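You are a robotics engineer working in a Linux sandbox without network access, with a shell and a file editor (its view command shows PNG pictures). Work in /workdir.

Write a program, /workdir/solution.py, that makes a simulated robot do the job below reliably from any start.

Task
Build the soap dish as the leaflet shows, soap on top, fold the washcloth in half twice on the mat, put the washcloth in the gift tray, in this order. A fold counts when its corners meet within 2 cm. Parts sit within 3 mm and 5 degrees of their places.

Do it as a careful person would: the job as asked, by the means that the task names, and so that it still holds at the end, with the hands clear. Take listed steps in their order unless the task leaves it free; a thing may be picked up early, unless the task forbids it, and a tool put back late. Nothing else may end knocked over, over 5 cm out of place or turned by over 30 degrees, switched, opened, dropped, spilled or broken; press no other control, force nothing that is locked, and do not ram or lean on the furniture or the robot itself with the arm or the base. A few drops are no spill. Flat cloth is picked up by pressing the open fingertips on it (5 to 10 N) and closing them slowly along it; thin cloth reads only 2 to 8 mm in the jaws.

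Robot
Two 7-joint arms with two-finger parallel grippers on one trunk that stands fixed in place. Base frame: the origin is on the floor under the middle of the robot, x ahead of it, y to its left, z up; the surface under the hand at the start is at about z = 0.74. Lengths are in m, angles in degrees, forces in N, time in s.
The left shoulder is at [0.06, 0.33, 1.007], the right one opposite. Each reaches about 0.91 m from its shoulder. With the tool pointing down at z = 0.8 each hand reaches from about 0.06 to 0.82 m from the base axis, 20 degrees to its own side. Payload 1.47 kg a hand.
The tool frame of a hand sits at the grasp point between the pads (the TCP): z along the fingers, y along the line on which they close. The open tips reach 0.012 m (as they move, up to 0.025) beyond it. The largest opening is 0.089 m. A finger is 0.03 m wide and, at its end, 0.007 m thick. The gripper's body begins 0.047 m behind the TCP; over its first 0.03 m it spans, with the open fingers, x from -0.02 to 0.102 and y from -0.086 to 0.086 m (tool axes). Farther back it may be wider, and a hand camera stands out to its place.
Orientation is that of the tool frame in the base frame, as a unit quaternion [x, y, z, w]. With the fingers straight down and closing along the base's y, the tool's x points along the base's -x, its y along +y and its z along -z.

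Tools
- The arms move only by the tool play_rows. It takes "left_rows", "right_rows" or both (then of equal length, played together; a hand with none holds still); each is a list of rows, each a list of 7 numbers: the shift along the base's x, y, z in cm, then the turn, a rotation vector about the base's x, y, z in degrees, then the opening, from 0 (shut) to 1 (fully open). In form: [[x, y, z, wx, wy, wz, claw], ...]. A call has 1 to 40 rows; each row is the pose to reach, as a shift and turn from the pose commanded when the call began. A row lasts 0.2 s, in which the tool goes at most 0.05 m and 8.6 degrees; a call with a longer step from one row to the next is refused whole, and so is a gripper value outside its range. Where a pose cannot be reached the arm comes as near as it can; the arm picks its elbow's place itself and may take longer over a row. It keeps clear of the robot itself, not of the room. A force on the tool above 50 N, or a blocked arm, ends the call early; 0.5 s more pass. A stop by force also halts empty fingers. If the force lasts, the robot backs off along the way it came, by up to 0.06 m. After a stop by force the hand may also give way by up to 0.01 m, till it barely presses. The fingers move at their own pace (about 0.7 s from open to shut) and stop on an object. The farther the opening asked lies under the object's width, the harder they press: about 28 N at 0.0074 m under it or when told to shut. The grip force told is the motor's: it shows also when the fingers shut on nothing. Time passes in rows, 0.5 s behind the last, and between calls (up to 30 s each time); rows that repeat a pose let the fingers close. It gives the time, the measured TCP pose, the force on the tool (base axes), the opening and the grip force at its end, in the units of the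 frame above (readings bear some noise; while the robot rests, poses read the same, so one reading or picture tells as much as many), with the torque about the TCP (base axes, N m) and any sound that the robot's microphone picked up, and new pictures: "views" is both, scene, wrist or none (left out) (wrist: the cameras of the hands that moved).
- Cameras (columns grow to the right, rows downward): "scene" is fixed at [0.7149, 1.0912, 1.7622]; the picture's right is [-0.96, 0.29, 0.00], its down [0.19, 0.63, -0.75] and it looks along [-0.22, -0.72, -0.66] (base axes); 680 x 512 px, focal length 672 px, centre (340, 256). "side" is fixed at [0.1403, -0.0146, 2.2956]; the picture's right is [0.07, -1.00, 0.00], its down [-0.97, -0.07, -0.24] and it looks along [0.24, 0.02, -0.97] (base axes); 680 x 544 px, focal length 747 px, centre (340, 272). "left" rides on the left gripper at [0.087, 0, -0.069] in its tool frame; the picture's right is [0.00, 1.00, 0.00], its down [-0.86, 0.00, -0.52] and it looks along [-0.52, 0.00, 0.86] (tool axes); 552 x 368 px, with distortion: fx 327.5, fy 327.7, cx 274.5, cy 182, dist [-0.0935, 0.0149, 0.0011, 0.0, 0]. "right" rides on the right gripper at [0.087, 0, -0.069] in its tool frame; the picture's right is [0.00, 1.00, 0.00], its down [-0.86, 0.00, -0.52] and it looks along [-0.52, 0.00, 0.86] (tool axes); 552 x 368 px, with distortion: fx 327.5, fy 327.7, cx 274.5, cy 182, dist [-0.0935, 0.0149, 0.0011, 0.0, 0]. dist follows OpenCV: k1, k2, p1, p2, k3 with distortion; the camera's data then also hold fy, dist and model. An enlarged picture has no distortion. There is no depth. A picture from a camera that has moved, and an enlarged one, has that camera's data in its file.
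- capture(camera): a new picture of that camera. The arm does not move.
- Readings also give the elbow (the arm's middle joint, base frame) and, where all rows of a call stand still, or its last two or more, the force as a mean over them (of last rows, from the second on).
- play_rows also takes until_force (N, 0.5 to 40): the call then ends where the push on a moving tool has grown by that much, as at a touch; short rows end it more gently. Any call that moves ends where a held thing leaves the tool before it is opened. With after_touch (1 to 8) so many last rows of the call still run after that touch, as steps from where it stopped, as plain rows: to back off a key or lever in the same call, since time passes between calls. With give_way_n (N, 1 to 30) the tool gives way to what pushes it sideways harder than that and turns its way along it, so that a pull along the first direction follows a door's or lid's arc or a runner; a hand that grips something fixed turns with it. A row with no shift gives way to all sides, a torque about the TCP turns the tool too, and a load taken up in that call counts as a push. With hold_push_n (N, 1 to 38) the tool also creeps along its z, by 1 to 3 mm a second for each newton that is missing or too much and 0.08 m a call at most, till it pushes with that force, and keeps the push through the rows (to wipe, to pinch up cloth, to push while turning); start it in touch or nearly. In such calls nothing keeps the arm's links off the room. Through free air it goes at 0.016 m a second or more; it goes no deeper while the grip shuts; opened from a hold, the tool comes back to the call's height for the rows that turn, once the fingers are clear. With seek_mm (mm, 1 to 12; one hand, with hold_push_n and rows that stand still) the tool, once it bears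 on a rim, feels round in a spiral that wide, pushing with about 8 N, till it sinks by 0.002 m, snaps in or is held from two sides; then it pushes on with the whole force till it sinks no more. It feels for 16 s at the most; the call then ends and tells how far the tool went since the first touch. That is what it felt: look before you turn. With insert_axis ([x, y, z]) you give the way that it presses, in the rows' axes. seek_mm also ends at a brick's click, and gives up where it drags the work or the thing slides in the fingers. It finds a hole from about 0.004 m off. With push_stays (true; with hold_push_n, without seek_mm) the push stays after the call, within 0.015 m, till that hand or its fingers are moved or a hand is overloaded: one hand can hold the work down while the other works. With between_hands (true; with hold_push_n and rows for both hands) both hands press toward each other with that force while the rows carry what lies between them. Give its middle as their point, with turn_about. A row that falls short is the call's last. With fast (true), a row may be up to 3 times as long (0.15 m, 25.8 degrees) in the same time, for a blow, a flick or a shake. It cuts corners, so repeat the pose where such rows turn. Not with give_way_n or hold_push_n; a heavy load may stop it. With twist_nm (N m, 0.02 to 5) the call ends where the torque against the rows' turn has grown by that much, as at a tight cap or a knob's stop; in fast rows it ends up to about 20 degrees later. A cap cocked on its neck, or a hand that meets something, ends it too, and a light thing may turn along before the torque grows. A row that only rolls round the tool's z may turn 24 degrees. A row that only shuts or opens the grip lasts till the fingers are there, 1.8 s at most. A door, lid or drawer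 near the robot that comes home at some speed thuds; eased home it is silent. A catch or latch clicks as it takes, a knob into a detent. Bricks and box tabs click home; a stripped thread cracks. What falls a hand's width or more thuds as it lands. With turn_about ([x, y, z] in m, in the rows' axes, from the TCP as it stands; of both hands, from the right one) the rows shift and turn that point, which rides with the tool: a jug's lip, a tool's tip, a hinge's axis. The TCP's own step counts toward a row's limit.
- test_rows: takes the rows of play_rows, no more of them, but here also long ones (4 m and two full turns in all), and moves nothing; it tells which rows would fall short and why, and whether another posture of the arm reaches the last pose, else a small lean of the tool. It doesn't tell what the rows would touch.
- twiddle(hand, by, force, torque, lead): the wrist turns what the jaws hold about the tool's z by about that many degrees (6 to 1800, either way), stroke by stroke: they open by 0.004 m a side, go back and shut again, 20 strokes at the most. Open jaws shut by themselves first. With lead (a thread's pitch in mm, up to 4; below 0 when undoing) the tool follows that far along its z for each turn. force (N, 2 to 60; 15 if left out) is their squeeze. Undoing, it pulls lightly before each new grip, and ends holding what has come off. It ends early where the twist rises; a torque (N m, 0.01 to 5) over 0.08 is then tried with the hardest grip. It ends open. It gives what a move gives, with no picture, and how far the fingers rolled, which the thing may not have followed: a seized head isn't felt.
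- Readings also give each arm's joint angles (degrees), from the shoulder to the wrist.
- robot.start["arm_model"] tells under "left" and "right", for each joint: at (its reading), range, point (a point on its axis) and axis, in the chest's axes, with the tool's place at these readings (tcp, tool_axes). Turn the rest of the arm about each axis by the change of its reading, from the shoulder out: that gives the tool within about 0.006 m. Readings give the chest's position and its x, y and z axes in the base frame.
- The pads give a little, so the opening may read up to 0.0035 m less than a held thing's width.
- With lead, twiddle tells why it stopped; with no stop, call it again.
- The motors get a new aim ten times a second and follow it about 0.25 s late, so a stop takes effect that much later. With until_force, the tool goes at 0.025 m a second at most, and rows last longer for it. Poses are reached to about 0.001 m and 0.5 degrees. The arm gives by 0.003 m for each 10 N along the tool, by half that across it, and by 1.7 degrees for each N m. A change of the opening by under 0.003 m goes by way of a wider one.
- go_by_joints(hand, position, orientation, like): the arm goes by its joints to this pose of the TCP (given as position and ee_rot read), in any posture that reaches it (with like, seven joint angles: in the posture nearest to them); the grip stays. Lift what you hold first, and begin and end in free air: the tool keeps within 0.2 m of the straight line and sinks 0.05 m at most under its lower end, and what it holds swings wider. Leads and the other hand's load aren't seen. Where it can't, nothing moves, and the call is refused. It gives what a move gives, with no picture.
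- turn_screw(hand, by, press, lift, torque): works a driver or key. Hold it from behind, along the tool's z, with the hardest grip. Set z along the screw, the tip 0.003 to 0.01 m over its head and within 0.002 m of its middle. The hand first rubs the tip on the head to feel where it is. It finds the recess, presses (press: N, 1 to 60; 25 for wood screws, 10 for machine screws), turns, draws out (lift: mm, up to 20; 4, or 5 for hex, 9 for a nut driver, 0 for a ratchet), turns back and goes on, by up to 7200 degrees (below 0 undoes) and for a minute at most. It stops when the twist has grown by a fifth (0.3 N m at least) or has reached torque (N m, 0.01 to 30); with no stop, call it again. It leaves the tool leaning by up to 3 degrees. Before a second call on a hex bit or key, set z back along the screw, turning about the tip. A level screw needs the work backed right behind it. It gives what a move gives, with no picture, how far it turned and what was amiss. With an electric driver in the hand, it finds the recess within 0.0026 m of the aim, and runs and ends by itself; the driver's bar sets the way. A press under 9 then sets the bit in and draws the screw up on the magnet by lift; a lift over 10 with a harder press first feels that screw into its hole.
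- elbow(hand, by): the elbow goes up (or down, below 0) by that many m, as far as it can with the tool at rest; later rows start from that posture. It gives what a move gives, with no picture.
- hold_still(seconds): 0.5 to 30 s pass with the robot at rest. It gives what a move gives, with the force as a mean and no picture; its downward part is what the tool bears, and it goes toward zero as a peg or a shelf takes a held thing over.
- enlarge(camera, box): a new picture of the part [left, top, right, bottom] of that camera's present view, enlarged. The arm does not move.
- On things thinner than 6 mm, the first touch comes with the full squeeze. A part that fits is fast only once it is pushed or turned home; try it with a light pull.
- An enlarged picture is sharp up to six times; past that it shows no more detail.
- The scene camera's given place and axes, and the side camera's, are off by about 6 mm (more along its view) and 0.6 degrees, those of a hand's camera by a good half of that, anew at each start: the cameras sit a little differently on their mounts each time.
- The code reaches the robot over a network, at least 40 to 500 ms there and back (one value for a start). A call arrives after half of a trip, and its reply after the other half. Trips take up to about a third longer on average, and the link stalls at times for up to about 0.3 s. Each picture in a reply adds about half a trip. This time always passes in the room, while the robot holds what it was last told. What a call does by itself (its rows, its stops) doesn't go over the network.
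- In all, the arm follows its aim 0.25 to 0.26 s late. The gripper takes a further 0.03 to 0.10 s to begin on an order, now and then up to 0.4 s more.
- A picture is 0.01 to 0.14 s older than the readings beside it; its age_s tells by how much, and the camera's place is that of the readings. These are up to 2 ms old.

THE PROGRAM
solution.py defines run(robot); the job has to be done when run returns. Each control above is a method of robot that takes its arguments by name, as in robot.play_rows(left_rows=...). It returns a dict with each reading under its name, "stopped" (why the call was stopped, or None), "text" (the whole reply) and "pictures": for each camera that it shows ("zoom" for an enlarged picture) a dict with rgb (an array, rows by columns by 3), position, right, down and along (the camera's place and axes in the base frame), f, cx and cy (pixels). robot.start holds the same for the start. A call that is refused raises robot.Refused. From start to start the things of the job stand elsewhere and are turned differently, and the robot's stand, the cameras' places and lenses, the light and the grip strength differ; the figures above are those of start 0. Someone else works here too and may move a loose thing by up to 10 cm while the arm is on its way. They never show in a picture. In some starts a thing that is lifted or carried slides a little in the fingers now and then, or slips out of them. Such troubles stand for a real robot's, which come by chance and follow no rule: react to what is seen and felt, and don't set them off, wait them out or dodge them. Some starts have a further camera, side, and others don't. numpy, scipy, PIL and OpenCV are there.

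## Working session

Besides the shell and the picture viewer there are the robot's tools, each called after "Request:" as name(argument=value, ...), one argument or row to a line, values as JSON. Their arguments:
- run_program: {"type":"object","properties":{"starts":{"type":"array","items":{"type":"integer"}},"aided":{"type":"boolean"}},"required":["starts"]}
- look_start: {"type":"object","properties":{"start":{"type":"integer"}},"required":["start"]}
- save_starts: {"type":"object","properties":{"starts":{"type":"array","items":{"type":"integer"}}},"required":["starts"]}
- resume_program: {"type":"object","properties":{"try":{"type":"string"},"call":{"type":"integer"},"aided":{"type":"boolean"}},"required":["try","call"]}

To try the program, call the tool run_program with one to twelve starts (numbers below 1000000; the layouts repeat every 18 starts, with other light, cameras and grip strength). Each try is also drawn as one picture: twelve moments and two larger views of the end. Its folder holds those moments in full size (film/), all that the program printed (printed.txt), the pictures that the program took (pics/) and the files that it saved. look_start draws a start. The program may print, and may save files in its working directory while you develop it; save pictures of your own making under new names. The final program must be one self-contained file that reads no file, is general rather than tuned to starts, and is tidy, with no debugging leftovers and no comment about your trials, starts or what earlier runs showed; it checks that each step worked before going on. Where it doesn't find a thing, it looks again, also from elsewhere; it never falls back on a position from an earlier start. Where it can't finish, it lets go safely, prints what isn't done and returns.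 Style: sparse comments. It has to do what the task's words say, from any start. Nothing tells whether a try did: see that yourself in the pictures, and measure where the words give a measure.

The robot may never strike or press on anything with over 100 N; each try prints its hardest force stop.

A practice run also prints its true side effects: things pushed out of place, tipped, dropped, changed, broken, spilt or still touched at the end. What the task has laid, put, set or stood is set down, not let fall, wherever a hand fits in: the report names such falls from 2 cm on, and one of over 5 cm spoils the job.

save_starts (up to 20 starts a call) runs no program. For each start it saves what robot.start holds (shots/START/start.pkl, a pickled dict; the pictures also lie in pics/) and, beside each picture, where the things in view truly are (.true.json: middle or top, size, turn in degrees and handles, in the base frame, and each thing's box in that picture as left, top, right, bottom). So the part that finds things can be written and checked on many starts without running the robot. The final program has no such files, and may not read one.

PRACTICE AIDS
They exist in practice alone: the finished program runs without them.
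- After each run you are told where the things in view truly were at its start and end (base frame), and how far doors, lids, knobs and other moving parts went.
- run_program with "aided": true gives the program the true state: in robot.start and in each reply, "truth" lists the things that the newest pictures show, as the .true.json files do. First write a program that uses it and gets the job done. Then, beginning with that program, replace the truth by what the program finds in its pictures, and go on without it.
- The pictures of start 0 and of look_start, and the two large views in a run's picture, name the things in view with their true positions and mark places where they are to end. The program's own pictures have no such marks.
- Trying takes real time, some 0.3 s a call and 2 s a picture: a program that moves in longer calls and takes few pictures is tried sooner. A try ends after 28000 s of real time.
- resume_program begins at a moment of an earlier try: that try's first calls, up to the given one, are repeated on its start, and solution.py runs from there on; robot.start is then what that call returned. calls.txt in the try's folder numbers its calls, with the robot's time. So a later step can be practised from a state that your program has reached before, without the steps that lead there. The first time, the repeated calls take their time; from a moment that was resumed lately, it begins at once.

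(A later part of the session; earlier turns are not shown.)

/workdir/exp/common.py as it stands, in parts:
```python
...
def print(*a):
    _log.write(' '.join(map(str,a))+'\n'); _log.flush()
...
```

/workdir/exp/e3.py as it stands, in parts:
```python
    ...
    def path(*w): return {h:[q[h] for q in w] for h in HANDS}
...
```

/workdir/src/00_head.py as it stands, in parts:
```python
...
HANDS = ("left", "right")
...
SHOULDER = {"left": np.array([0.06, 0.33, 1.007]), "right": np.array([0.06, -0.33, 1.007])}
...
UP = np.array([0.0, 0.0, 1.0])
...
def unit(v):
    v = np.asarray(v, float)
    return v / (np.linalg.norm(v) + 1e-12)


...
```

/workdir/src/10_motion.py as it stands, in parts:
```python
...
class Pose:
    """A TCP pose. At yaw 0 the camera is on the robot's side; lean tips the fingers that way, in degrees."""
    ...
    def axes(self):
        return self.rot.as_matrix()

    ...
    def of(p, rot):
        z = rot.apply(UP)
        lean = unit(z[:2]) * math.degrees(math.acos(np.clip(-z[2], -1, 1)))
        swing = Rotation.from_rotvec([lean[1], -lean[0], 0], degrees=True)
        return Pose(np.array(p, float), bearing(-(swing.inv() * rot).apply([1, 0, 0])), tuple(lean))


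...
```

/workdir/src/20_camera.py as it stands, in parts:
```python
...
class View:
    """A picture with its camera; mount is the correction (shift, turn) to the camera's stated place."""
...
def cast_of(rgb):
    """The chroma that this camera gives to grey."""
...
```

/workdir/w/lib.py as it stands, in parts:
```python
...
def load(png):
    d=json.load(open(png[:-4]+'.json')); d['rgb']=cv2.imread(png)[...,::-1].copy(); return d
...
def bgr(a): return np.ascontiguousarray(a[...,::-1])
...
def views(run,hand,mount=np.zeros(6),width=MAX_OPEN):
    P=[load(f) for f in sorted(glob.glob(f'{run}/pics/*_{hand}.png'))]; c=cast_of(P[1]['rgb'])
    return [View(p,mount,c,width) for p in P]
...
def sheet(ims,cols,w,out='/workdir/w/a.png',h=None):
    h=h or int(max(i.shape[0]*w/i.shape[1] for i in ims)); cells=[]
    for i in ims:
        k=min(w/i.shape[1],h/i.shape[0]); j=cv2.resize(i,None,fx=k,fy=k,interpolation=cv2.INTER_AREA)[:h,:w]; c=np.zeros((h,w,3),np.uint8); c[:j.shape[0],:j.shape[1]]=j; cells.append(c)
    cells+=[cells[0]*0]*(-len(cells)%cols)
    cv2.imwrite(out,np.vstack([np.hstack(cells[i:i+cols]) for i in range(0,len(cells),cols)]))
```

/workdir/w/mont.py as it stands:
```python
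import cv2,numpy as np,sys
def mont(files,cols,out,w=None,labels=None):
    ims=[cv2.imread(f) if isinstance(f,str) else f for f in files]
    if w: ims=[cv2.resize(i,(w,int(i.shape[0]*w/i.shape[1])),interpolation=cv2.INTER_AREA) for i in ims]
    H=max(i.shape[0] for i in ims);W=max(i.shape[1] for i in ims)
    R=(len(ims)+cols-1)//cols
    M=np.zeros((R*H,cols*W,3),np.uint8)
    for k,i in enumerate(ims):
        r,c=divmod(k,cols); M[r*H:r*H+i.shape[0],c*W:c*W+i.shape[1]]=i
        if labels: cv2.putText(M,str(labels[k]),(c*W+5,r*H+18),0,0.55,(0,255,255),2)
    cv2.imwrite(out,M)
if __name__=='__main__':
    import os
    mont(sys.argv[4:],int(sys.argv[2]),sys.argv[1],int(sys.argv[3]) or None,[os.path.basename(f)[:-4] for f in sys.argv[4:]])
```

```bash
cd /workdir && cut -c1-260 runs/027_start0/log.txt | head -120
```

```text
#6 t16 singles [<560.3,-41.9,742.0 y-0.0 s0.99> <563.4,-37.1,742.0 y-0.0 s1.00> <559.7,-38.5,742.0 y-0.1 s0.68> <561.0,-42.7,742.0 y-0.1 s0.68> <565.1,-41.3,742.0 y-0.1 s1.00>]
#6 t16 calibrated left <562.5,-39.6,742.0 y0.0 s1.00> [-2.4 -0.8 -3 -0.2 -1.4 -1.7]
#8 t22 tray <553.1,-410.1,763.9 y344.3 s0.81>
#11 t30 singles [<451.3,-384.9,756.9 y434.4 s0.81> <454.4,-383.1,756.4 y434.4 s0.85> <452.7,-379.7,756.7 y434.4 s0.89>]
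#11 t30 calibrated right <452.0,-382.3,760.7 y434.4 s0.86> [0.4 4.9 -2.1 2.4 -1.8 -0.9]
#13 t35 slats [<470.0,77.9,758.0 y170.0 s0.99> <430.0,250.4,758.0 y30.0 s0.99> <497.5,495.4,758.0 y160.0 s0.97> <402.5,362.9,758.0 y15.0 s0.97> <535.0,-77.1,758.0 y50.0 s0.97> <612.5,-7.1,758.0 y65.0 s0.97>]
#15 t40 upright/tipped <538.5,-70.6,758.0 y50.0 s0.74> <535.7,-74.7,759.1 y49.9 s1.00> <536.7,-77.0,754.0 y49.8 s0.62>
#15 t40 sight <535.0,-77.1,758.0 y50.0 s0.97> <535.7,-74.7,759.0 y49.9 s1.00>
#18 t46 took 0.012
#20 t50 held [0 0 0] [-0.03 0.41 0.17 -0.49] 0.94
#20 t50 dish <451.5,-382.1,760.7 y434.4 s0.84>
#28 t59 seat 0 0 [-0.4 0.6 0.1] [-0.5 -1.7 4.7]
#30 t62 dish <451.8,-381.8,760.7 y434.4 s0.86>
#30 t62 slat_in 0 1 0.3 0.45
#31 t65 upright/tipped <613.0,-2.1,758.0 y65.0 s0.79> <611.0,-7.6,759.1 y65.7 s1.00> <612.4,-9.6,754.0 y65.8 s0.63>
#31 t65 sight <612.5,-7.1,758.0 y65.0 s0.97> <611.0,-7.6,759.0 y65.7 s1.00>
#34 t70 took 0.0118
#36 t75 held [0 0 0] [-0.09 0.52 0.18 -0.47] 0.96
#36 t75 dish <451.5,-381.6,760.7 y434.3 s0.87>
#44 t84 seat 1 0 [-1.2 0.1 0.1] [0.3 -0.1 0.6]
#46 t86 dish <450.7,-384.9,760.7 y434.4 s0.85>
#46 t86 slat_in 1 0.99 0.4 0.53
#47 t90 upright/tipped <473.5,78.4,758.0 y170.0 s0.79> <469.1,78.7,759.1 y171.3 s1.00> <467.6,76.7,754.0 y171.2 s0.57>
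#47 t90 sight <470.0,77.9,758.0 y170.0 s0.99> <469.1,78.7,759.0 y171.3 s1.00>
#50 t95 took 0.012
#52 t100 held [1 0 0] [-0.28 0.45 0.07 -0.43] 0.98
#52 t100 dish <450.2,-384.3,760.7 y434.4 s0.74>
#60 t109 seat 2 0 [-0.2 0.7 -0.2] [-0.5 -0.6 0.8]
#62 t112 dish <450.5,-385.3,760.7 y434.1 s0.84>
#62 t112 slat_in 2 0.99 0.6 0.57
#63 t115 upright/tipped <433.5,250.9,758.0 y30.0 s0.78> <431.0,250.6,756.8 y28.8 s0.94> <431.0,247.8,751.9 y28.6 s0.53>
#63 t115 sight <430.0,250.4,758.0 y30.0 s0.99> <431.0,250.6,757.0 y28.8 s0.94>
#66 t120 took 0.012
#68 t127 held [0 0 0] [-0.06 0.42 -0.01 -0.12] 0.96
#68 t127 dish <450.2,-385.5,760.7 y434.2 s0.80>
#76 t137 seat 3 0 [0.4 0 -0.3] [0.3 -0.5 0.9]
#78 t140 dish <450.5,-388.8,760.7 y434.1 s0.85>
#78 t140 slat_in 3 0.94 0.2 0.5
#79 t143 short [right] None [[P<392.8,345.1,858.6 y-165.9 l22.7,6.8> P<392.7,360.2,837.3 y195.0 l23.2,6.2> [61.8 55.9 12.7 56.7 -34.8 57.1 70.1]]]
#80 t144 short [right] None [[P<393.0,345.0,858.3 y-165.9 l22.8,6.8> P<392.7,360.2,837.3 y195.0 l23.2,6.2> [61.9 55.9 12.6 56.9 -34.9 56.9 70.2]]]
#82 t146 short [right] None [[P<393.0,345.0,858.3 y-165.9 l22.8,6.8> P<392.7,360.2,837.3 y195.0 l23.2,6.2> [61.9 55.9 12.6 56.9 -34.9 57 70.2]]]
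#83 t146 TROUBLE the right arm does not get to [0.39 0.36 0.84]
#88 t154 tray <549.6,-409.4,765.6 y344.4 s0.85>
#89 t157 dish <450.2,-389.0,760.7 y434.3 s0.87>
#89 t157 slat_in 0 1 0.6 0.54
#89 t157 slat_in 1 1 0.7 0.61
#89 t157 slat_in 2 1 0.6 0.61
#89 t157 slat_in 3 0.97 0.2 0.48
#89 t157 slat_in 4 0.24 1.7 0.01
#89 t157 slat_in 5 0.39 1.5 -0.89
#91 t161 slats [<402.5,362.9,758.0 y15.0 s0.97> <500.0,492.9,758.0 y160.0 s0.97>]
#93 t167 short [right] None [[P<391.3,339.9,862.6 y-165.8 l22.9,6.1> P<392.7,360.2,837.3 y195.0 l23.2,6.2> [63.5 54.2 9.2 58.6 -31.7 56.7 68.9]]]
#94 t168 short [right] None [[P<391.3,339.8,862.5 y-165.8 l22.9,6.1> P<392.7,360.2,837.3 y195.0 l23.2,6.2> [63.6 54.2 9.1 58.7 -31.7 56.7 68.9]]]
#96 t170 short [right] None [[P<391.4,339.4,863.1 y-165.7 l22.7,6.0> P<392.7,360.2,837.3 y195.0 l23.2,6.2> [63.6 54.2 9.1 58.6 -31.6 56.9 68.8]]]
#97 t171 TROUBLE the right arm does not get to [0.39 0.36 0.84]
#102 t179 tray <549.8,-409.5,765.5 y344.4 s0.85>
#103 t182 dish <450.2,-389.0,760.7 y434.3 s0.87>
#103 t182 slat_in 0 1 0.5 0.58
#103 t182 slat_in 1 1 0.6 0.63
#103 t182 slat_in 2 1 0.7 0.63
#103 t182 slat_in 3 0.96 0.2 0.47
#103 t182 slat_in 4 0.25 1.6 0.01
#103 t182 slat_in 5 0.39 1.4 -0.92
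#105 t186 slats [<497.5,495.4,758.0 y160.0 s0.98> <402.5,362.9,758.0 y15.0 s0.97>]
#107 t193 short [right] None [[P<392.6,335.1,867.3 y-165.7 l22.6,6.4> P<392.7,360.2,837.3 y195.0 l23.2,6.2> [65.1 52.2 5.3 61.1 -27.8 54.9 67.4]]]
#108 t194 short [right] None [[P<392.5,338.1,864.8 y-165.6 l22.8,6.4> P<392.7,360.2,837.3 y195.0 l23.2,6.2> [65.4 53.2 5.1 59.9 -28 55.2 67.3]]]
#110 t196 short [right] None [[P<392.6,338.1,864.4 y-165.6 l22.8,6.3> P<392.7,360.2,837.3 y195.0 l23.2,6.2> [65.5 53.2 5.1 59.9 -28 55.2 67.3]]]
#111 t196 TROUBLE the right arm does not get to [0.39 0.36 0.84]
#116 t205 tray <549.6,-409.7,765.5 y344.5 s0.87>
#117 t208 dish <450.1,-388.8,760.7 y434.3 s0.88>
#117 t208 slat_in 0 1 0.5 0.56
#117 t208 slat_in 1 1 0.6 0.61
#117 t208 slat_in 2 1 0.6 0.64
#117 t208 slat_in 3 0.93 0.2 0.47
#117 t208 slat_in 4 0.25 1.6 0.01
#117 t208 slat_in 5 0.4 1.4 -0.94
#119 t211 slats [<500.0,492.9,758.0 y160.0 s0.98> <402.5,362.9,758.0 y15.0 s0.98>]
#121 t217 short [right] None [[P<390.6,340.5,860.6 y-165.5 l22.3,5.8> P<392.7,360.2,837.3 y195.0 l23.2,6.2> [67.5 54.6 1.8 57.8 -24.3 56.1 65.6]]]
#122 t218 short [right] None [[P<390.8,341.7,860.4 y-165.7 l22.4,5.8> P<392.7,360.2,837.3 y195.0 l23.2,6.2> [67.6 54.8 1.8 57.6 -24.3 55.9 65.8]]]
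#124 t220 short [right] None [[P<390.7,341.8,860.3 y-165.7 l22.4,6.0> P<392.7,360.2,837.3 y195.0 l23.2,6.2> [67.6 54.8 1.8 57.6 -24.3 55.9 65.8]]]
#125 t221 TROUBLE the right arm does not get to [0.39 0.36 0.84]
#130 t228 tray <549.7,-409.6,765.5 y344.4 s0.83>
#131 t231 dish <450.2,-389.1,760.7 y434.3 s0.84>
#131 t231 slat_in 0 1 0.6 0.61
#131 t231 slat_in 1 1 0.6 0.63
#131 t231 slat_in 2 1 0.6 0.64
#131 t231 slat_in 3 0.97 0.1 0.47
#131 t231 slat_in 4 0.26 1.5 0.01
#131 t231 slat_in 5 0.39 1.3 -0.95
#133 t235 slats [<402.5,362.9,758.0 y15.0 s0.97> <502.5,492.9,758.0 y160.0 s0.96>]
#135 t240 short [right] None [[P<395.7,335.9,864.2 y-165.3 l22.7,6.1> P<392.7,360.2,837.3 y195.0 l23.2,6.2> [69 53 -1.9 60.4 -21.2 54 64.1]]]
#136 t241 short [right] None [[P<395.7,338.0,862.6 y-165.3 l22.8,6.5> P<392.7,360.2,837.3 y195.0 l23.2,6.2> [69.1 53.3 -2 60.2 -21.3 53.5 64.3]]]
#138 t243 short [right] None [[P<395.7,337.9,862.6 y-165.3 l22.8,6.5> P<392.7,360.2,837.3 y195.0 l23.2,6.2> [69.1 53.3 -2 60.3 -21.3 53.4 64.4]]]
#139 t244 TROUBLE the right arm does not get to [0.39 0.36 0.84]
#144 t252 tray <549.7,-409.5,765.5 y344.4 s0.87>
#145 t254 dish <450.2,-388.8,760.7 y434.3 s0.86>
#145 t254 slat_in 0 1 0.5 0.54
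#145 t254 slat_in 1 1 0.6 0.6
#145 t254 slat_in 2 1 0.7 0.62
#145 t254 slat_in 3 0.97 0.2 0.47
#145 t254 slat_in 4 0.27 1.8 0.01
#145 t254 slat_in 5 0.39 1.6 -0.97
#147 t258 slats [<402.5,362.9,758.0 y15.0 s0.97> <497.5,495.4,758.0 y160.0 s0.96>]
#149 t264 short [right] None [[P<389.6,337.5,864.5 y-165.7 l22.4,5.6> P<392.7,360.2,837.3 y195.0 l23.2,6.2> [71.1 53.4 -4.7 59.5 -18.4 54.9 63.5]]]
#150 t265 short [right] None [[P<389.8,337.2,864.6 y-165.9 l22.6,5.5> P<392.7,360.2,837.3 y195.0 l23.2,6.2> [71.2 53.5 -4.8 59.4 -18.4 55 63.7]]]
#152 t267 short [right] None [[P<389.9,337.2,864.6 y-165.9 l22.6,5.5> P<392.7,360.2,837.3 y195.0 l23.2,6.2> [71.2 53.5 -4.8 59.4 -18.4 55 63.7]]]
#153 t268 TROUBLE the right arm does not get to [0.39 0.36 0.84]
#158 t276 tray <549.4,-409.4,765.4 y344.4 s0.83>
#159 t278 dish <450.3,-388.9,760.7 y434.3 s0.90>
#159 t278 slat_in 0 1 0.5 0.58
#159 t278 slat_in 1 1 0.6 0.6
#159 t278 slat_in 2 1 0.6 0.64
#159 t278 slat_in 3 0.97 0.1 0.47
#159 t278 slat_in 4 0.25 1.5 0.01
#159 t278 slat_in 5 0.39 1.3 -0.91
#161 t282 slats [<500.0,492.9,758.0 y160.0 s0.98> <402.5,362.9,758.0 y15.0 s0.98>]
#163 t288 short [right] None [[P<390.4,341.9,859.9 y-165.9 l22.4,5.8> P<392.7,360.2,837.3 y195.0 l23.2,6.2> [72.9 55 -8.1 58 -14.9 54.4 62.2]]]
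#164 t289 short [right] None [[P<390.4,341.9,859.8 y-165.8 l22.4,5.9> P<392.7,360.2,837.3 y195.0 l23.2,6.2> [72.9 55 -8.1 58 -14.9 54.4 62.2]]]
#166 t291 short [right] None [[P<390.4,341.9,859.8 y-165.8 l22.4,5.9> P<392.7,360.2,837.3 y195.0 l23.2,6.2> [72.9 55 -8.1 58 -14.9 54.4 62.2]]]
#167 t292 TROUBLE the right arm does not get to [0.39 0.36 0.84]
```

```bash
cd /workdir && grep -v "slat_in\|upright\| tray " runs/027_start5/log.txt | cut -c1-230 | head -60; grep -n "TROUBLE\|seat\|STOP\|SOUND" runs/027_start0/log.txt | tail -12| cut -c1-200; tail -5 runs/027_start0/log.txt; sed -n 1,60p runs/027_start0/calls.txt | cut -c1-200 | tail -18
```

```text
#6 t18 singles [<717.5,-42.5,742.0 y0.5 s1.00> <711.6,-37.2,742.0 y0.6 s1.00> <712.4,-40.6,742.0 y0.6 s0.67> <715.5,-39.7,742.0 y0.5 s0.66> <715.0,-36.3,742.0 y0.6 s1.00>]
#6 t18 calibrated left <712.7,-39.5,742.0 y0.2 s1.00> [-0.4 0.1 1.6 -6.8 -4.4 4.4]
#12 t38 singles [<742.5,-480.2,756.5 y207.2 s0.86> <742.0,-479.3,756.7 y207.2 s0.88> <741.2,-479.7,756.3 y207.2 s0.86> <741.5,-480.6,756.6 y207.2 s0.89>]
#12 t38 calibrated right <741.8,-480.0,760.7 y207.2 s0.88> [0.7 2.8 -3.8 4.7 -1 -0.4]
#14 t45 slats [<695.2,185.5,758.0 y10.0 s1.00> <700.2,5.5,758.0 y105.0 s1.00> <587.7,93.0,758.0 y155.0 s1.00> <602.7,408.0,758.0 y10.0 s0.98> <547.7,330.5,758.0 y60.0 s0.96> <592.7,-97.0,758.0 y70.0 s0.83>]
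#16 t51 sight <592.7,-97.0,758.0 y70.0 s0.83> <588.7,-109.6,759.0 y68.1 s1.00>
#19 t56 took 0.0117
#21 t64 held [1 0 0] [-0.31 -0.5 0.07 0.01] 0.78
#21 t64 dish <741.7,-479.5,760.7 y207.3 s0.95>
#27 t73 seat 0 0 [0.1 0.5 4.9] [-0.7 -0.4 -0.7]
#29 t75 held [0 0 0] [0.15 -0.04 0.3 0.42] 0.75
#29 t75 dish <741.6,-479.2,760.7 y207.3 s0.88>
#37 t86 seat 0 1 [0.4 -0.1 5.1] [0.2 0.2 1.6]
#38 t102 sought [4.2 7.5 5.1] time_s: 102.1
left_position: [0.3812, 0.3795, 0.998]
left_ee_rot: [0.996, 0.086, -0.001, -0.001]
left_force: [-0.2, 0.6, 0.5]
left_mean force: [-0.02, 0.02, 0.05]
left_ft_torque: [0.0, 0.0, -0.03]
left_grip_width: 0.0889
left_gripper_force: 0.0
left_joint angles: [55.6, -49.7, -47.8, 136.8, -34.7, 8
#40 t105 held [0 0 0] [-0.15 -0.1 0.41 0.55] 0.86
#40 t105 dish <744.4,-474.7,760.7 y205.9 s0.55>
#48 t116 seat 0 2 [-0.2 0.2 8.1] [0.8 -1.3 1.5]
#49 t127 sought [-2.3 10.5 5.4] time_s: 127.3
left_position: [0.3811, 0.3794, 0.998]
left_ee_rot: [0.996, 0.086, -0.001, -0.001]
left_force: [0.8, -0.1, -0.3]
left_mean force: [-0.02, 0.02, -0.07]
left_ft_torque: [-0.03, 0.01, -0.02]
left_grip_width: 0.0889
left_gripper_force: 0.0
left_joint angles: [55.5, -49.7, -47.8, 136.8, -34
#51 t130 held [0 0 0] [-0.17 0.33 0.16 0.36] 0.88
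#51 t130 dish <743.9,-470.4,760.7 y207.3 s0.44>
#51 t130 TROUBLE the dish is not where it was
#60 t144 dish <741.9,-466.2,760.7 y207.2 s0.83>
#69 t171 slats [<590.2,93.0,758.0 y155.0 s1.00> <695.2,183.0,758.0 y10.0 s1.00> <700.2,5.5,758.0 y105.0 s1.00> <605.2,408.0,758.0 y10.0 s0.99> <550.2,330.5,758.0 y60.0 s0.98>]
#70 t175 sight <700.2,5.5,758.0 y105.0 s1.00> <700.0,5.7,759.0 y105.9 s1.00>
#73 t181 took 0.0122
#74 t187 STOP stopped in row 26 (right hand): the held thing left the tool; the commanded pose is now the measured one
#74 t187 TROUBLE a part slipped out of the fingers
#80 t197 dish <741.7,-466.2,760.7 y207.2 s0.82>
#83 t206 short [left] None [[P<383.3,377.2,993.7 y-170.0 l0.1,0.2> P<380.0,380.5,1000.0 y190.0 l0.0,0.0> [118.4 42.1 -137.8 138.4 27.4 76.7 -24.3]]]
#90 t226 slats [<695.2,183.0,758.0 y10.0 s1.00> <590.2,93.0,758.0 y155.0 s0.99> <605.2,408.0,758.0 y10.0 s0.99> <550.2,330.5,758.0 y60.0 s0.98> <780.2,-237.0,758.0 y145.0 s1.00>]
#91 t229 sight <780.2,-237.0,758.0 y145.0 s1.00> <781.1,-234.9,757.1 y146.4 s0.55>
#94 t235 took 0
#94 t235 TROUBLE the grip missed
#100 t245 dish <741.7,-466.1,760.7 y207.2 s0.82>
#109 t272 slats [<587.7,93.0,758.0 y155.0 s1.00> <695.2,183.0,758.0 y10.0 s1.00> <602.7,408.0,758.0 y10.0 s0.99> <547.7,330.5,758.0 y60.0 s0.98> <842.7,-284.5,758.0 y150.0 s1.00>]
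#110 t276 sight <842.7,-284.5,758.0 y150.0 s1.00> <844.7,-282.6,757.0 y151.5 s0.46>
#113 t282 took 0.0167
#113 t282 TROUBLE the grip missed
#122 t296 dish <741.8,-466.1,760.7 y207.2 s0.83>
#128 t314 short [left] None [[P<578.1,131.4,1128.7 y158.9 l21.5,-8.3> P<582.8,129.1,1122.3 y159.0 l21.7,-8.3> [100.5 39.3 -107.3 98.4 48.9 74.2 -30.5]]]
#132 t325 slats [<695.2,183.0,758.0 y10.0 s1.00> <587.7,93.0,758.0 y155.0 s0.99> <605.2,408.0,758.0 y10.0 s0.99> <550.2,330.5,758.0 y60.0 s0.98> <842.7,-284.5,758.0 y150.0 s1.00>]
#133 t328 sight <842.7,-284.5,758.0 y150.0 s1.00> <845.0,-283.3,757.0 y151.9 s0.48>
#136 t334 took 0.017
#136 t334 TROUBLE the grip missed
161:#238 t411 seat 5 0 [0.5 0.1 5.1] [-0.6 0 -0.8]
164:#248 t421 seat 5 1 [0.4 -0.5 4.8] [-0.2 0.4 -0.5]
177:#254 t450 TROUBLE a part is not where it was
189:#262 t464 TROUBLE a part is not where it was
201:#270 t478 TROUBLE a part is not where it was
213:#278 t492 TROUBLE a part is not where it was
225:#286 t505 TROUBLE a part is not where it was
237:#294 t519 TROUBLE a part is not where it was
249:#302 t532 TROUBLE a part is not where it was
261:#310 t546 TROUBLE a part is not where it was
273:#318 t560 TROUBLE a part is not where it was
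285:#326 t572 TROUBLE a part is not where it was
#325 t570 dish <443.2,-391.1,760.7 y433.4 s0.84>
#325 t570 soap <438.8,-394.1,796.3 y163.4 s0.52> [-4.04 3.385] 89.95
#326 t572 sight <438.8,-394.1,796.3 y163.4 s0.52> None
#326 t572 TROUBLE a part is not where it was
#330 t576 FAILED a part is not where it was
43 82.8 s play_rows
44 84.0 s play_rows
45 85.2 s play_rows
46 86.5 s play_rows
47 90.0 s play_rows
48 91.3 s play_rows
49 92.9 s play_rows
50 95.4 s play_rows
51 99.2 s play_rows
52 100.4 s play_rows
53 101.9 s play_rows
54 102.7 s play_rows
55 103.5 s play_rows
56 104.2 s play_rows
57 105.0 s play_rows
58 106.5 s play_rows
59 107.7 s play_rows
60 109.0 s play_rows
```

```bash
cd /workdir && sed -n 160,178p runs/027_start0/log.txt | cut -c1-250; grep " tray \|upright" runs/027_start5/log.txt | sed -n 1,16p | cut -c1-200; ls runs/027_start5/pics | grep png | head -50 | tr '\n' ' '; ls runs/027_start0/pics | grep png | tail -50 | head -24| tr '\n' ' '
```

```text
#231 t403 dish <447.7,-389.3,760.7 y434.5 s0.81>
#238 t411 seat 5 0 [0.5 0.1 5.1] [-0.6 0 -0.8]
#240 t413 held [0 0 0] [0.18 0.15 0.03 -0.06] 0.93
#240 t413 dish <447.7,-389.5,760.7 y434.3 s0.79>
#248 t421 seat 5 1 [0.4 -0.5 4.8] [-0.2 0.4 -0.5]
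#249 t439 sought [-3.9 -0.9 -0.4] time_s: 438.6
left_position: [0.3767, 0.3809, 0.9986]
left_ee_rot: [0.996, 0.085, 0.0, 0.001]
left_force: [-0.7, -0.2, 0.5]
left_mean force: [0.04, -0.01, 0.07]
left_ft_torque: [0.01, 0.01, 0.01]
left_grip_width: 0.0888
left_gripper_force: 0.1
left_joint angles: [22.5, -34.5, -25.9, 139.5, -14.9, 72
#251 t442 dish <443.0,-391.4,760.7 y433.3 s0.91>
#251 t442 slat_in 5 1 0.3 0.49
#254 t450 sight <611.7,-425.9,770.3 y65.5 s0.77> None
#254 t450 TROUBLE a part is not where it was
#259 t457 tray <550.6,-408.8,765.6 y344.3 s0.83>
#8 t25 tray <696.1,-390.4,762.7 y117.2 s0.81>
#16 t51 upright/tipped <588.7,-108.5,758.0 y70.0 s0.94> <588.7,-109.6,759.0 y68.1 s1.00> <590.0,-112.9,754.0 y67.9 s0.65>
#59 t141 tray <695.8,-389.8,766.1 y117.4 s0.84>
#70 t175 upright/tipped <702.2,3.0,758.0 y105.0 s0.89> <700.0,5.7,758.9 y105.9 s1.00> <702.8,4.2,754.0 y105.7 s0.54>
#79 t194 tray <696.0,-389.3,766.0 y117.4 s0.83>
#91 t229 upright/tipped <783.7,-232.0,758.0 y145.0 s0.80> <781.1,-234.9,757.0 y146.4 s0.55> <780.8,-232.1,752.1 y146.3 s0.92>
#99 t242 tray <695.8,-389.3,766.1 y117.4 s0.82>
#110 t276 upright/tipped <847.7,-279.5,758.0 y150.0 s0.66> <844.7,-282.6,756.9 y151.5 s0.46> <844.6,-279.9,751.8 y151.3 s0.87>
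#121 t293 tray <696.1,-389.6,766.0 y117.4 s0.85>
#133 t328 upright/tipped <847.7,-281.0,758.0 y150.0 s0.63> <845.0,-283.3,757.0 y151.9 s0.48> <845.1,-280.8,751.8 y151.7 s0.88>
#144 t346 tray <696.0,-389.5,766.0 y117.4 s0.84>
#155 t380 upright/tipped <846.2,-282.5,758.0 y150.0 s0.70> <844.1,-284.5,756.9 y152.5 s0.48> <843.8,-281.9,751.7 y152.5 s0.87>
#167 t398 tray <695.9,-389.7,766.1 y117.4 s0.87>
#178 t432 upright/tipped <844.7,-285.5,758.0 y150.0 s0.76> <843.7,-285.8,756.9 y153.2 s0.48> <843.5,-283.3,751.8 y153.2 s0.87>
#189 t450 tray <695.9,-389.9,765.9 y117.3 s0.80>
#200 t484 upright/tipped <843.2,-288.0,758.0 y155.0 s0.62> <842.3,-286.5,757.0 y153.6 s0.47> <842.8,-284.4,752.0 y153.8 s0.77>
000_left.png 000_right.png 000_scene.png 000_side.png 001_left.png 001_right.png 004_left.png 005_left.png 007_left.png 008_left.png 012_right.png 013_right.png 015_right.png 016_right.png 018_right.png 021_left.png 024_right.png 031_right.png 041_right.png 055_right.png 069_right.png 078_right.png 080_right.png 082_left.png 085_right.png 088_left.png 089_left.png 092_right.png 093_right.png 104_right.png 105_right.png 108_left.png 111_right.png 114_left.png 115_left.png 117_right.png 119_right.png 128_right.png 129_right.png 131_left.png 134_right.png 136_left.png 137_left.png 140_right.png 141_right.png 153_right.png 154_right.png 156_left.png 159_right.png 161_left.png 240_right.png 243_left.png 245_right.png 246_right.png 253_right.png 263_right.png 265_left.png 280_right.png 287_right.png 296_right.png 309_right.png 310_right.png 311_right.png 312_right.png 317_right.png 318_right.png 319_right.png 321_right.png 326_right.png 327_right.png 328_right.png 329_right.png 334_right.png 335_right.png 
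```

View /workdir/runs/027_start5/film.png

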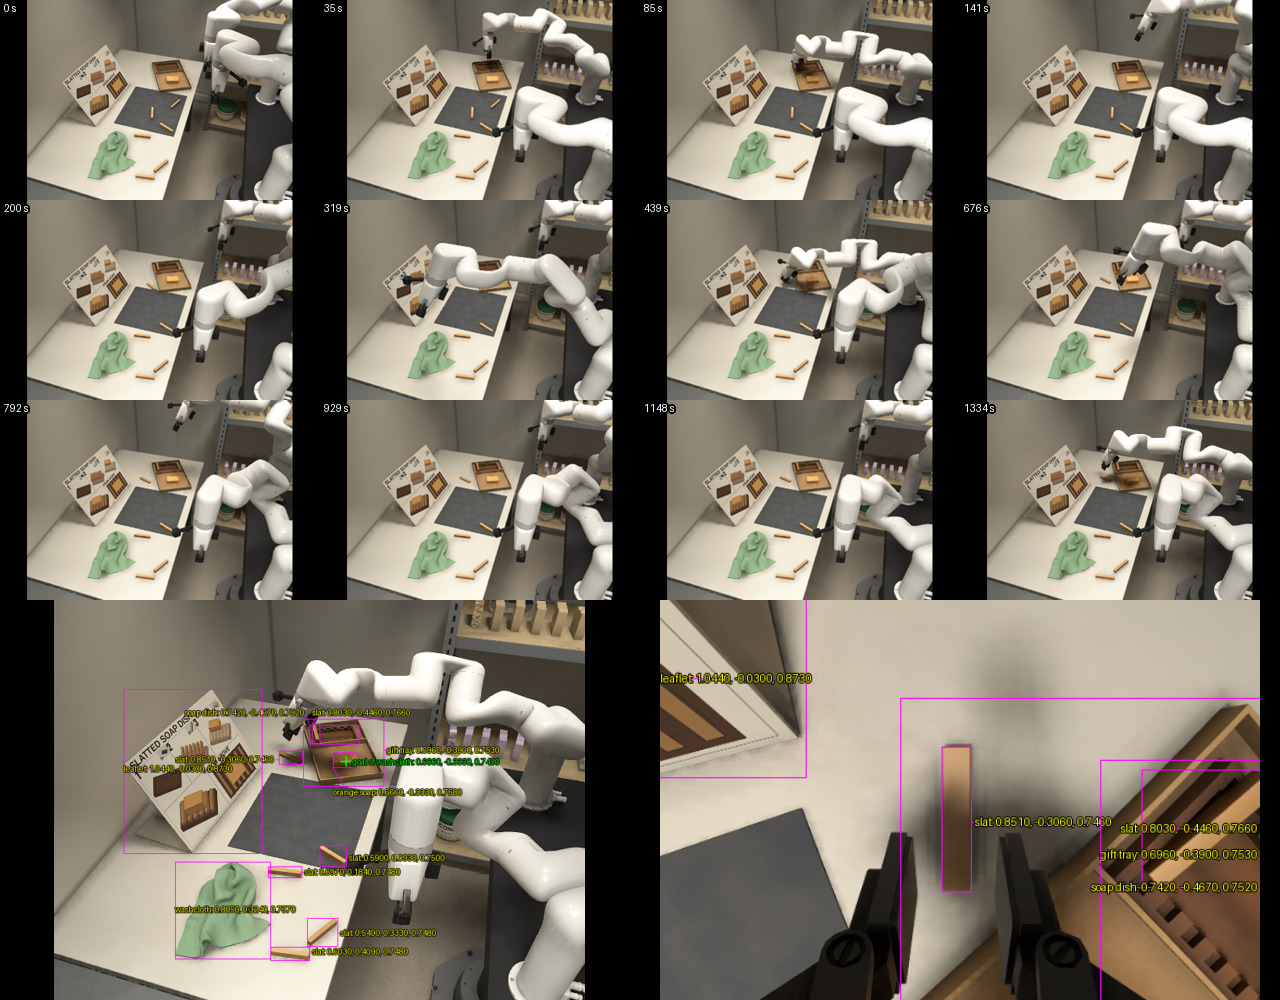

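```bash
cd /workdir && cat >> w/lib.py <<'E'
def shots(run):
    """call number -> (reply, {hand: View})"""
    idx=sorted({os.path.basename(f).split('_')[0] for f in glob.glob(run+'/pics/*.png')},key=int)[1:]
    R=sorted(glob.glob(run+'/r[0-9][0-9][0-9]*.pkl'),key=lambda f:int(os.path.basename(f)[1:-4]))
    idx=idx[len(idx)-len(R):] if len(idx)>len(R) else idx
    return {int(os.path.basename(f)[1:-4]):(f,i) for f,i in zip(R,idx)}
def shot(run,n,hand=None):
    f,i=shots(run)[n]; r=pickle.load(open(f,'rb'))
    hand=hand or [h for h in HANDS if os.path.exists(f'{run}/pics/{i}_{h}.png')][0]
    p=load(f'{run}/pics/{i}_{hand}.png'); v=View(p,r['mount'][hand],r['cast'].get(hand,cast_of(p['rgb'])),r[hand+'_grip_width']); v.reply=r; v.hand=hand
    v.pose=Pose.of(r[hand+'_position'],Rotation.from_quat(r[hand+'_ee_rot']))
    return v
def label(im,t):
    im=im.copy(); cv2.putText(im,str(t),(4,18),0,.6,(0,255,255),2); return im
E
cat > w/pics.py <<'E'
exec(open('/workdir/w/lib.py').read())
# pics.py run cols width n n n | a-b
run=glob.glob(f'/workdir/runs/{sys.argv[1]}')[0]; S=shots(run); N=[]
for a in sys.argv[4:]:
    N+=[n for n in S if int(a.split('-')[0])<=n<=int(a.split('-')[-1])]
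ims=[label(cv2.imread(f),f"{n} {os.path.basename(f)[4:-4]}") for n in N for f in sorted(glob.glob(f'{run}/pics/{S[n][1]}_*.png'))]
sheet(ims,int(sys.argv[2]),int(sys.argv[3]))
E
cat > w/t10.py <<'E'
exec(open('/workdir/w/lib.py').read())
for run in sys.argv[1:]:
  for h in HANDS:
    o=[]
    for n,(f,i) in list(shots(run).items())[:70:2]:
        r=pickle.load(open(f,'rb')); P=Pose.of(r[h+'_position'],Rotation.from_quat(r[h+'_ee_rot'])); w=P.p-0.247*P.axes[:,2]-SHOULDER[h]; e=np.array(r[h+'_elbow'])-SHOULDER[h]
        u=unit(w); e=e-u*(e@u); up=unit(UP-u*u[2]); o.append(f"{n}:{math.degrees(math.atan2(e@np.cross(u,up),e@up)):.0f}/{r[h+'_joint angles'][2]:.0f}")
    print(h,' '.join(o))
E
python3 w/t10.py runs/027_start0 runs/027_start5; python3 w/pics.py 027_start0 4 480 251-270
```

```text
left 1:-2/-7 4:-0/-3 6:1/8 9:-17/-24 11:-17/-24 15:-17/-26 30:-17/-25 36:-17/-25 47:-17/-25 62:-17/-25 68:-17/-25 79:-17/-26 82:-17/-26 89:-17/-25 93:-16/-25 96:-16/-25 103:-16/-25 107:-16/-24 110:-16/-24 117:-16/-24 121:-16/-24 124:-16/-24 131:-16/-24 135:-16/-24 138:-15/-24 145:-15/-23 149:-15/-23 152:-15/-23 159:-15/-23 163:-15/-23 166:-15/-23 173:-15/-23 176:-10/-16 179:-15/-23 187:-15/-23
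right 1:10/-33 4:27/-42 6:27/-42 9:3/-28 11:4/-41 15:-4/-10 30:4/-32 36:-2/-29 47:1/0 62:2/-20 68:-1/-14 79:15/13 82:15/13 89:11/-25 93:12/9 96:12/9 103:13/-28 107:8/5 110:8/5 117:15/-32 121:5/2 124:5/2 131:17/-35 135:4/-2 138:3/-2 145:19/-40 149:-0/-5 152:0/-5 159:22/-43 163:-5/-8 166:-5/-8 173:30/-43 176:36/-46 179:-7/-10 187:31/-45
left 1:-4/-16 4:7/-24 6:18/-51 9:-45/-48 11:-45/-48 14:-30/-87 21:-44/-48 40:-43/-48 59:-44/-48 62:-27/-90 66:-12/-76 69:32/-139 79:32/-139 82:19/-85 87:28/-101 90:39/-134 99:39/-134 102:31/-94 106:40/-104 109:46/-133 121:46/-133 124:41/-97 128:49/-107 130:56/-75 133:50/-130 145:50/-130 149:50/-130 152:61/-80 155:55/-129 168:55/-129 172:53/-129 175:66/-84 178:59/-128 190:59/-128 194:60/-128
right 1:11/-36 4:28/-43 6:28/-43 9:-48/-52 11:-27/-30 14:18/-30 21:-61/-59 40:-59/-55 59:-7/-61 62:30/-44 66:31/-44 69:-13/-60 79:-14/-75 82:-30/-136 87:-29/-138 90:-22/-73 99:-17/-80 102:-31/-135 106:-30/-136 109:-24/-75 121:-16/-79 124:-31/-136 128:-31/-136 130:-31/-136 133:-59/-54 145:-33/-50 149:-40/-81 152:-30/-136 155:-56/-51 168:-34/-52 172:-43/-82 175:-31/-135 178:-55/-52 190:-35/-53 194:-41/-84
```

View /workdir/w/a.png

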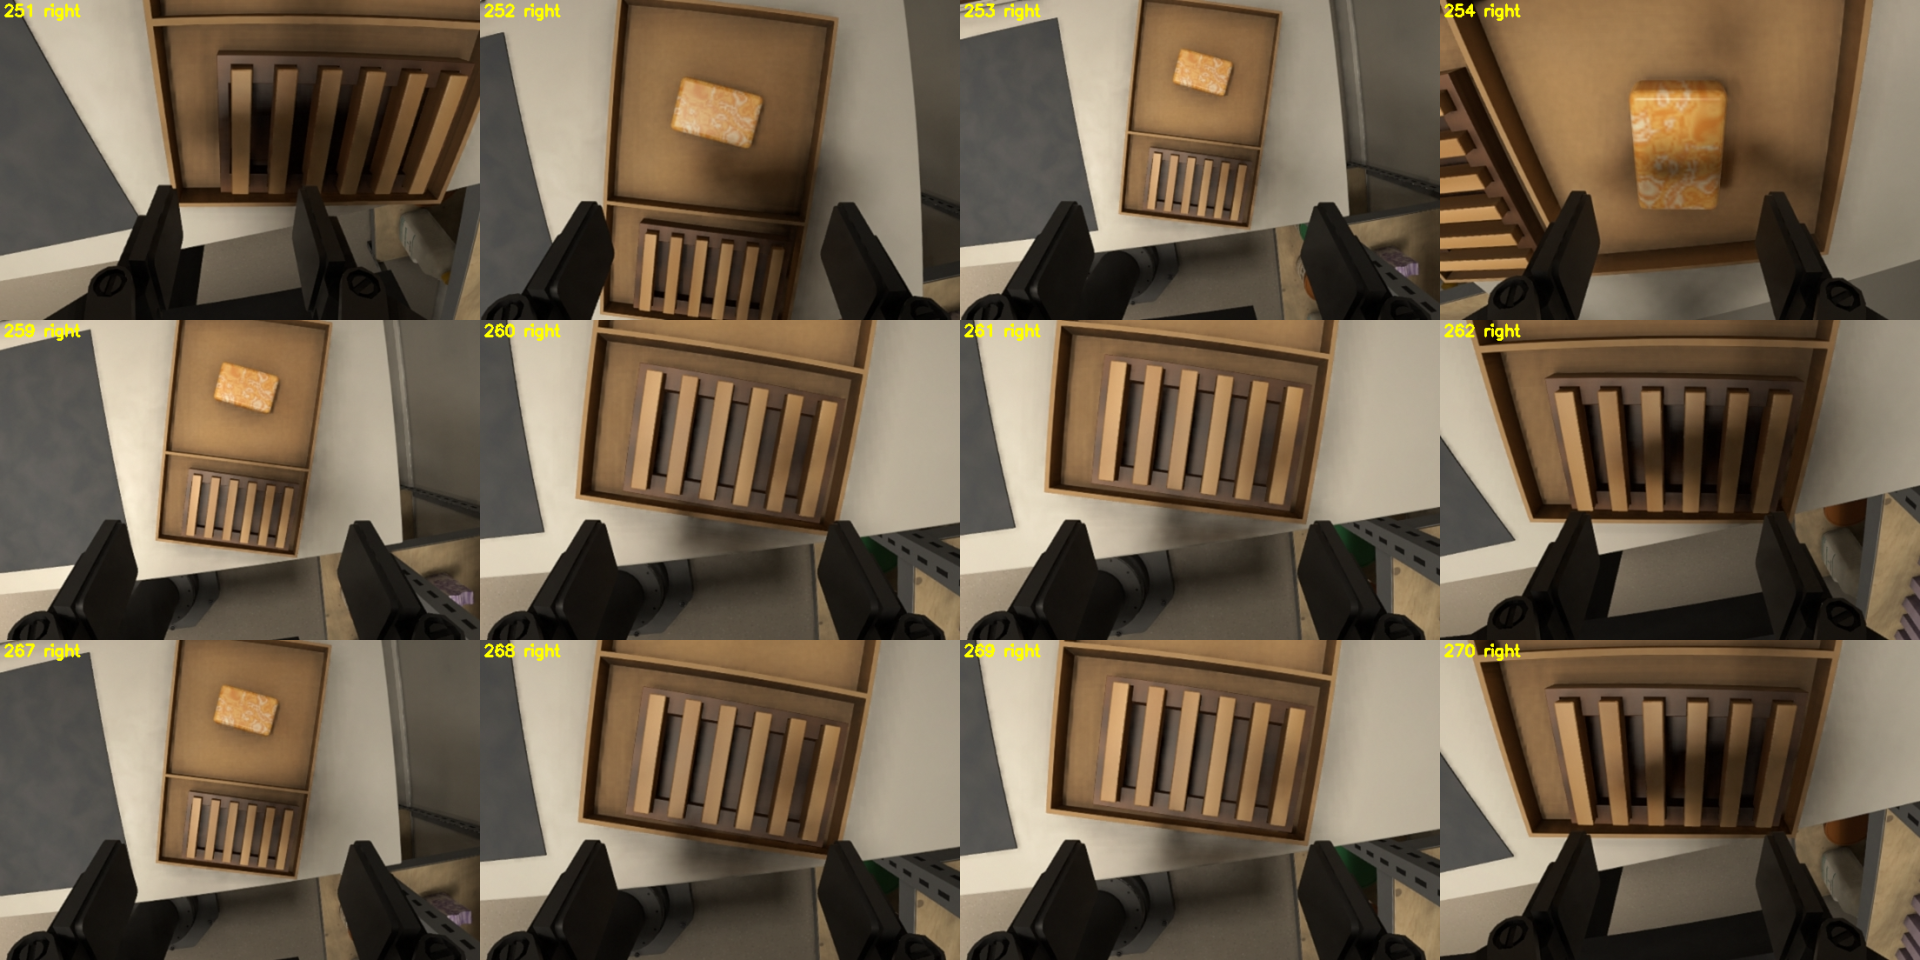

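```bash
cd /workdir && cat > w/t9.py <<'E'
exec(open('/workdir/w/lib.py').read())
ims=[]
V=[shot('runs/027_start0',n) for n in(254,261)]+[views(f'runs/026_start{s}','right')[k] for s,k in((5,1),(12,1),(9,3),(14,2),(2,3))]+[View(load('runs/003_start0/pics/109_right.png'),np.zeros(6),np.array([.05,.1]),.07)]
for v in V:
    y=v.log[...,1]-v.log[...,2]; y=y-np.median(y[v.warm>.9])
    ims+=[bgr(v.rgb),cv2.applyColorMap((np.clip(y/.6+.5,0,1)*255).astype(np.uint8),cv2.COLORMAP_JET)]
sheet(ims,4,480)
E
python3 w/t9.py
```

```text
(no output)
```

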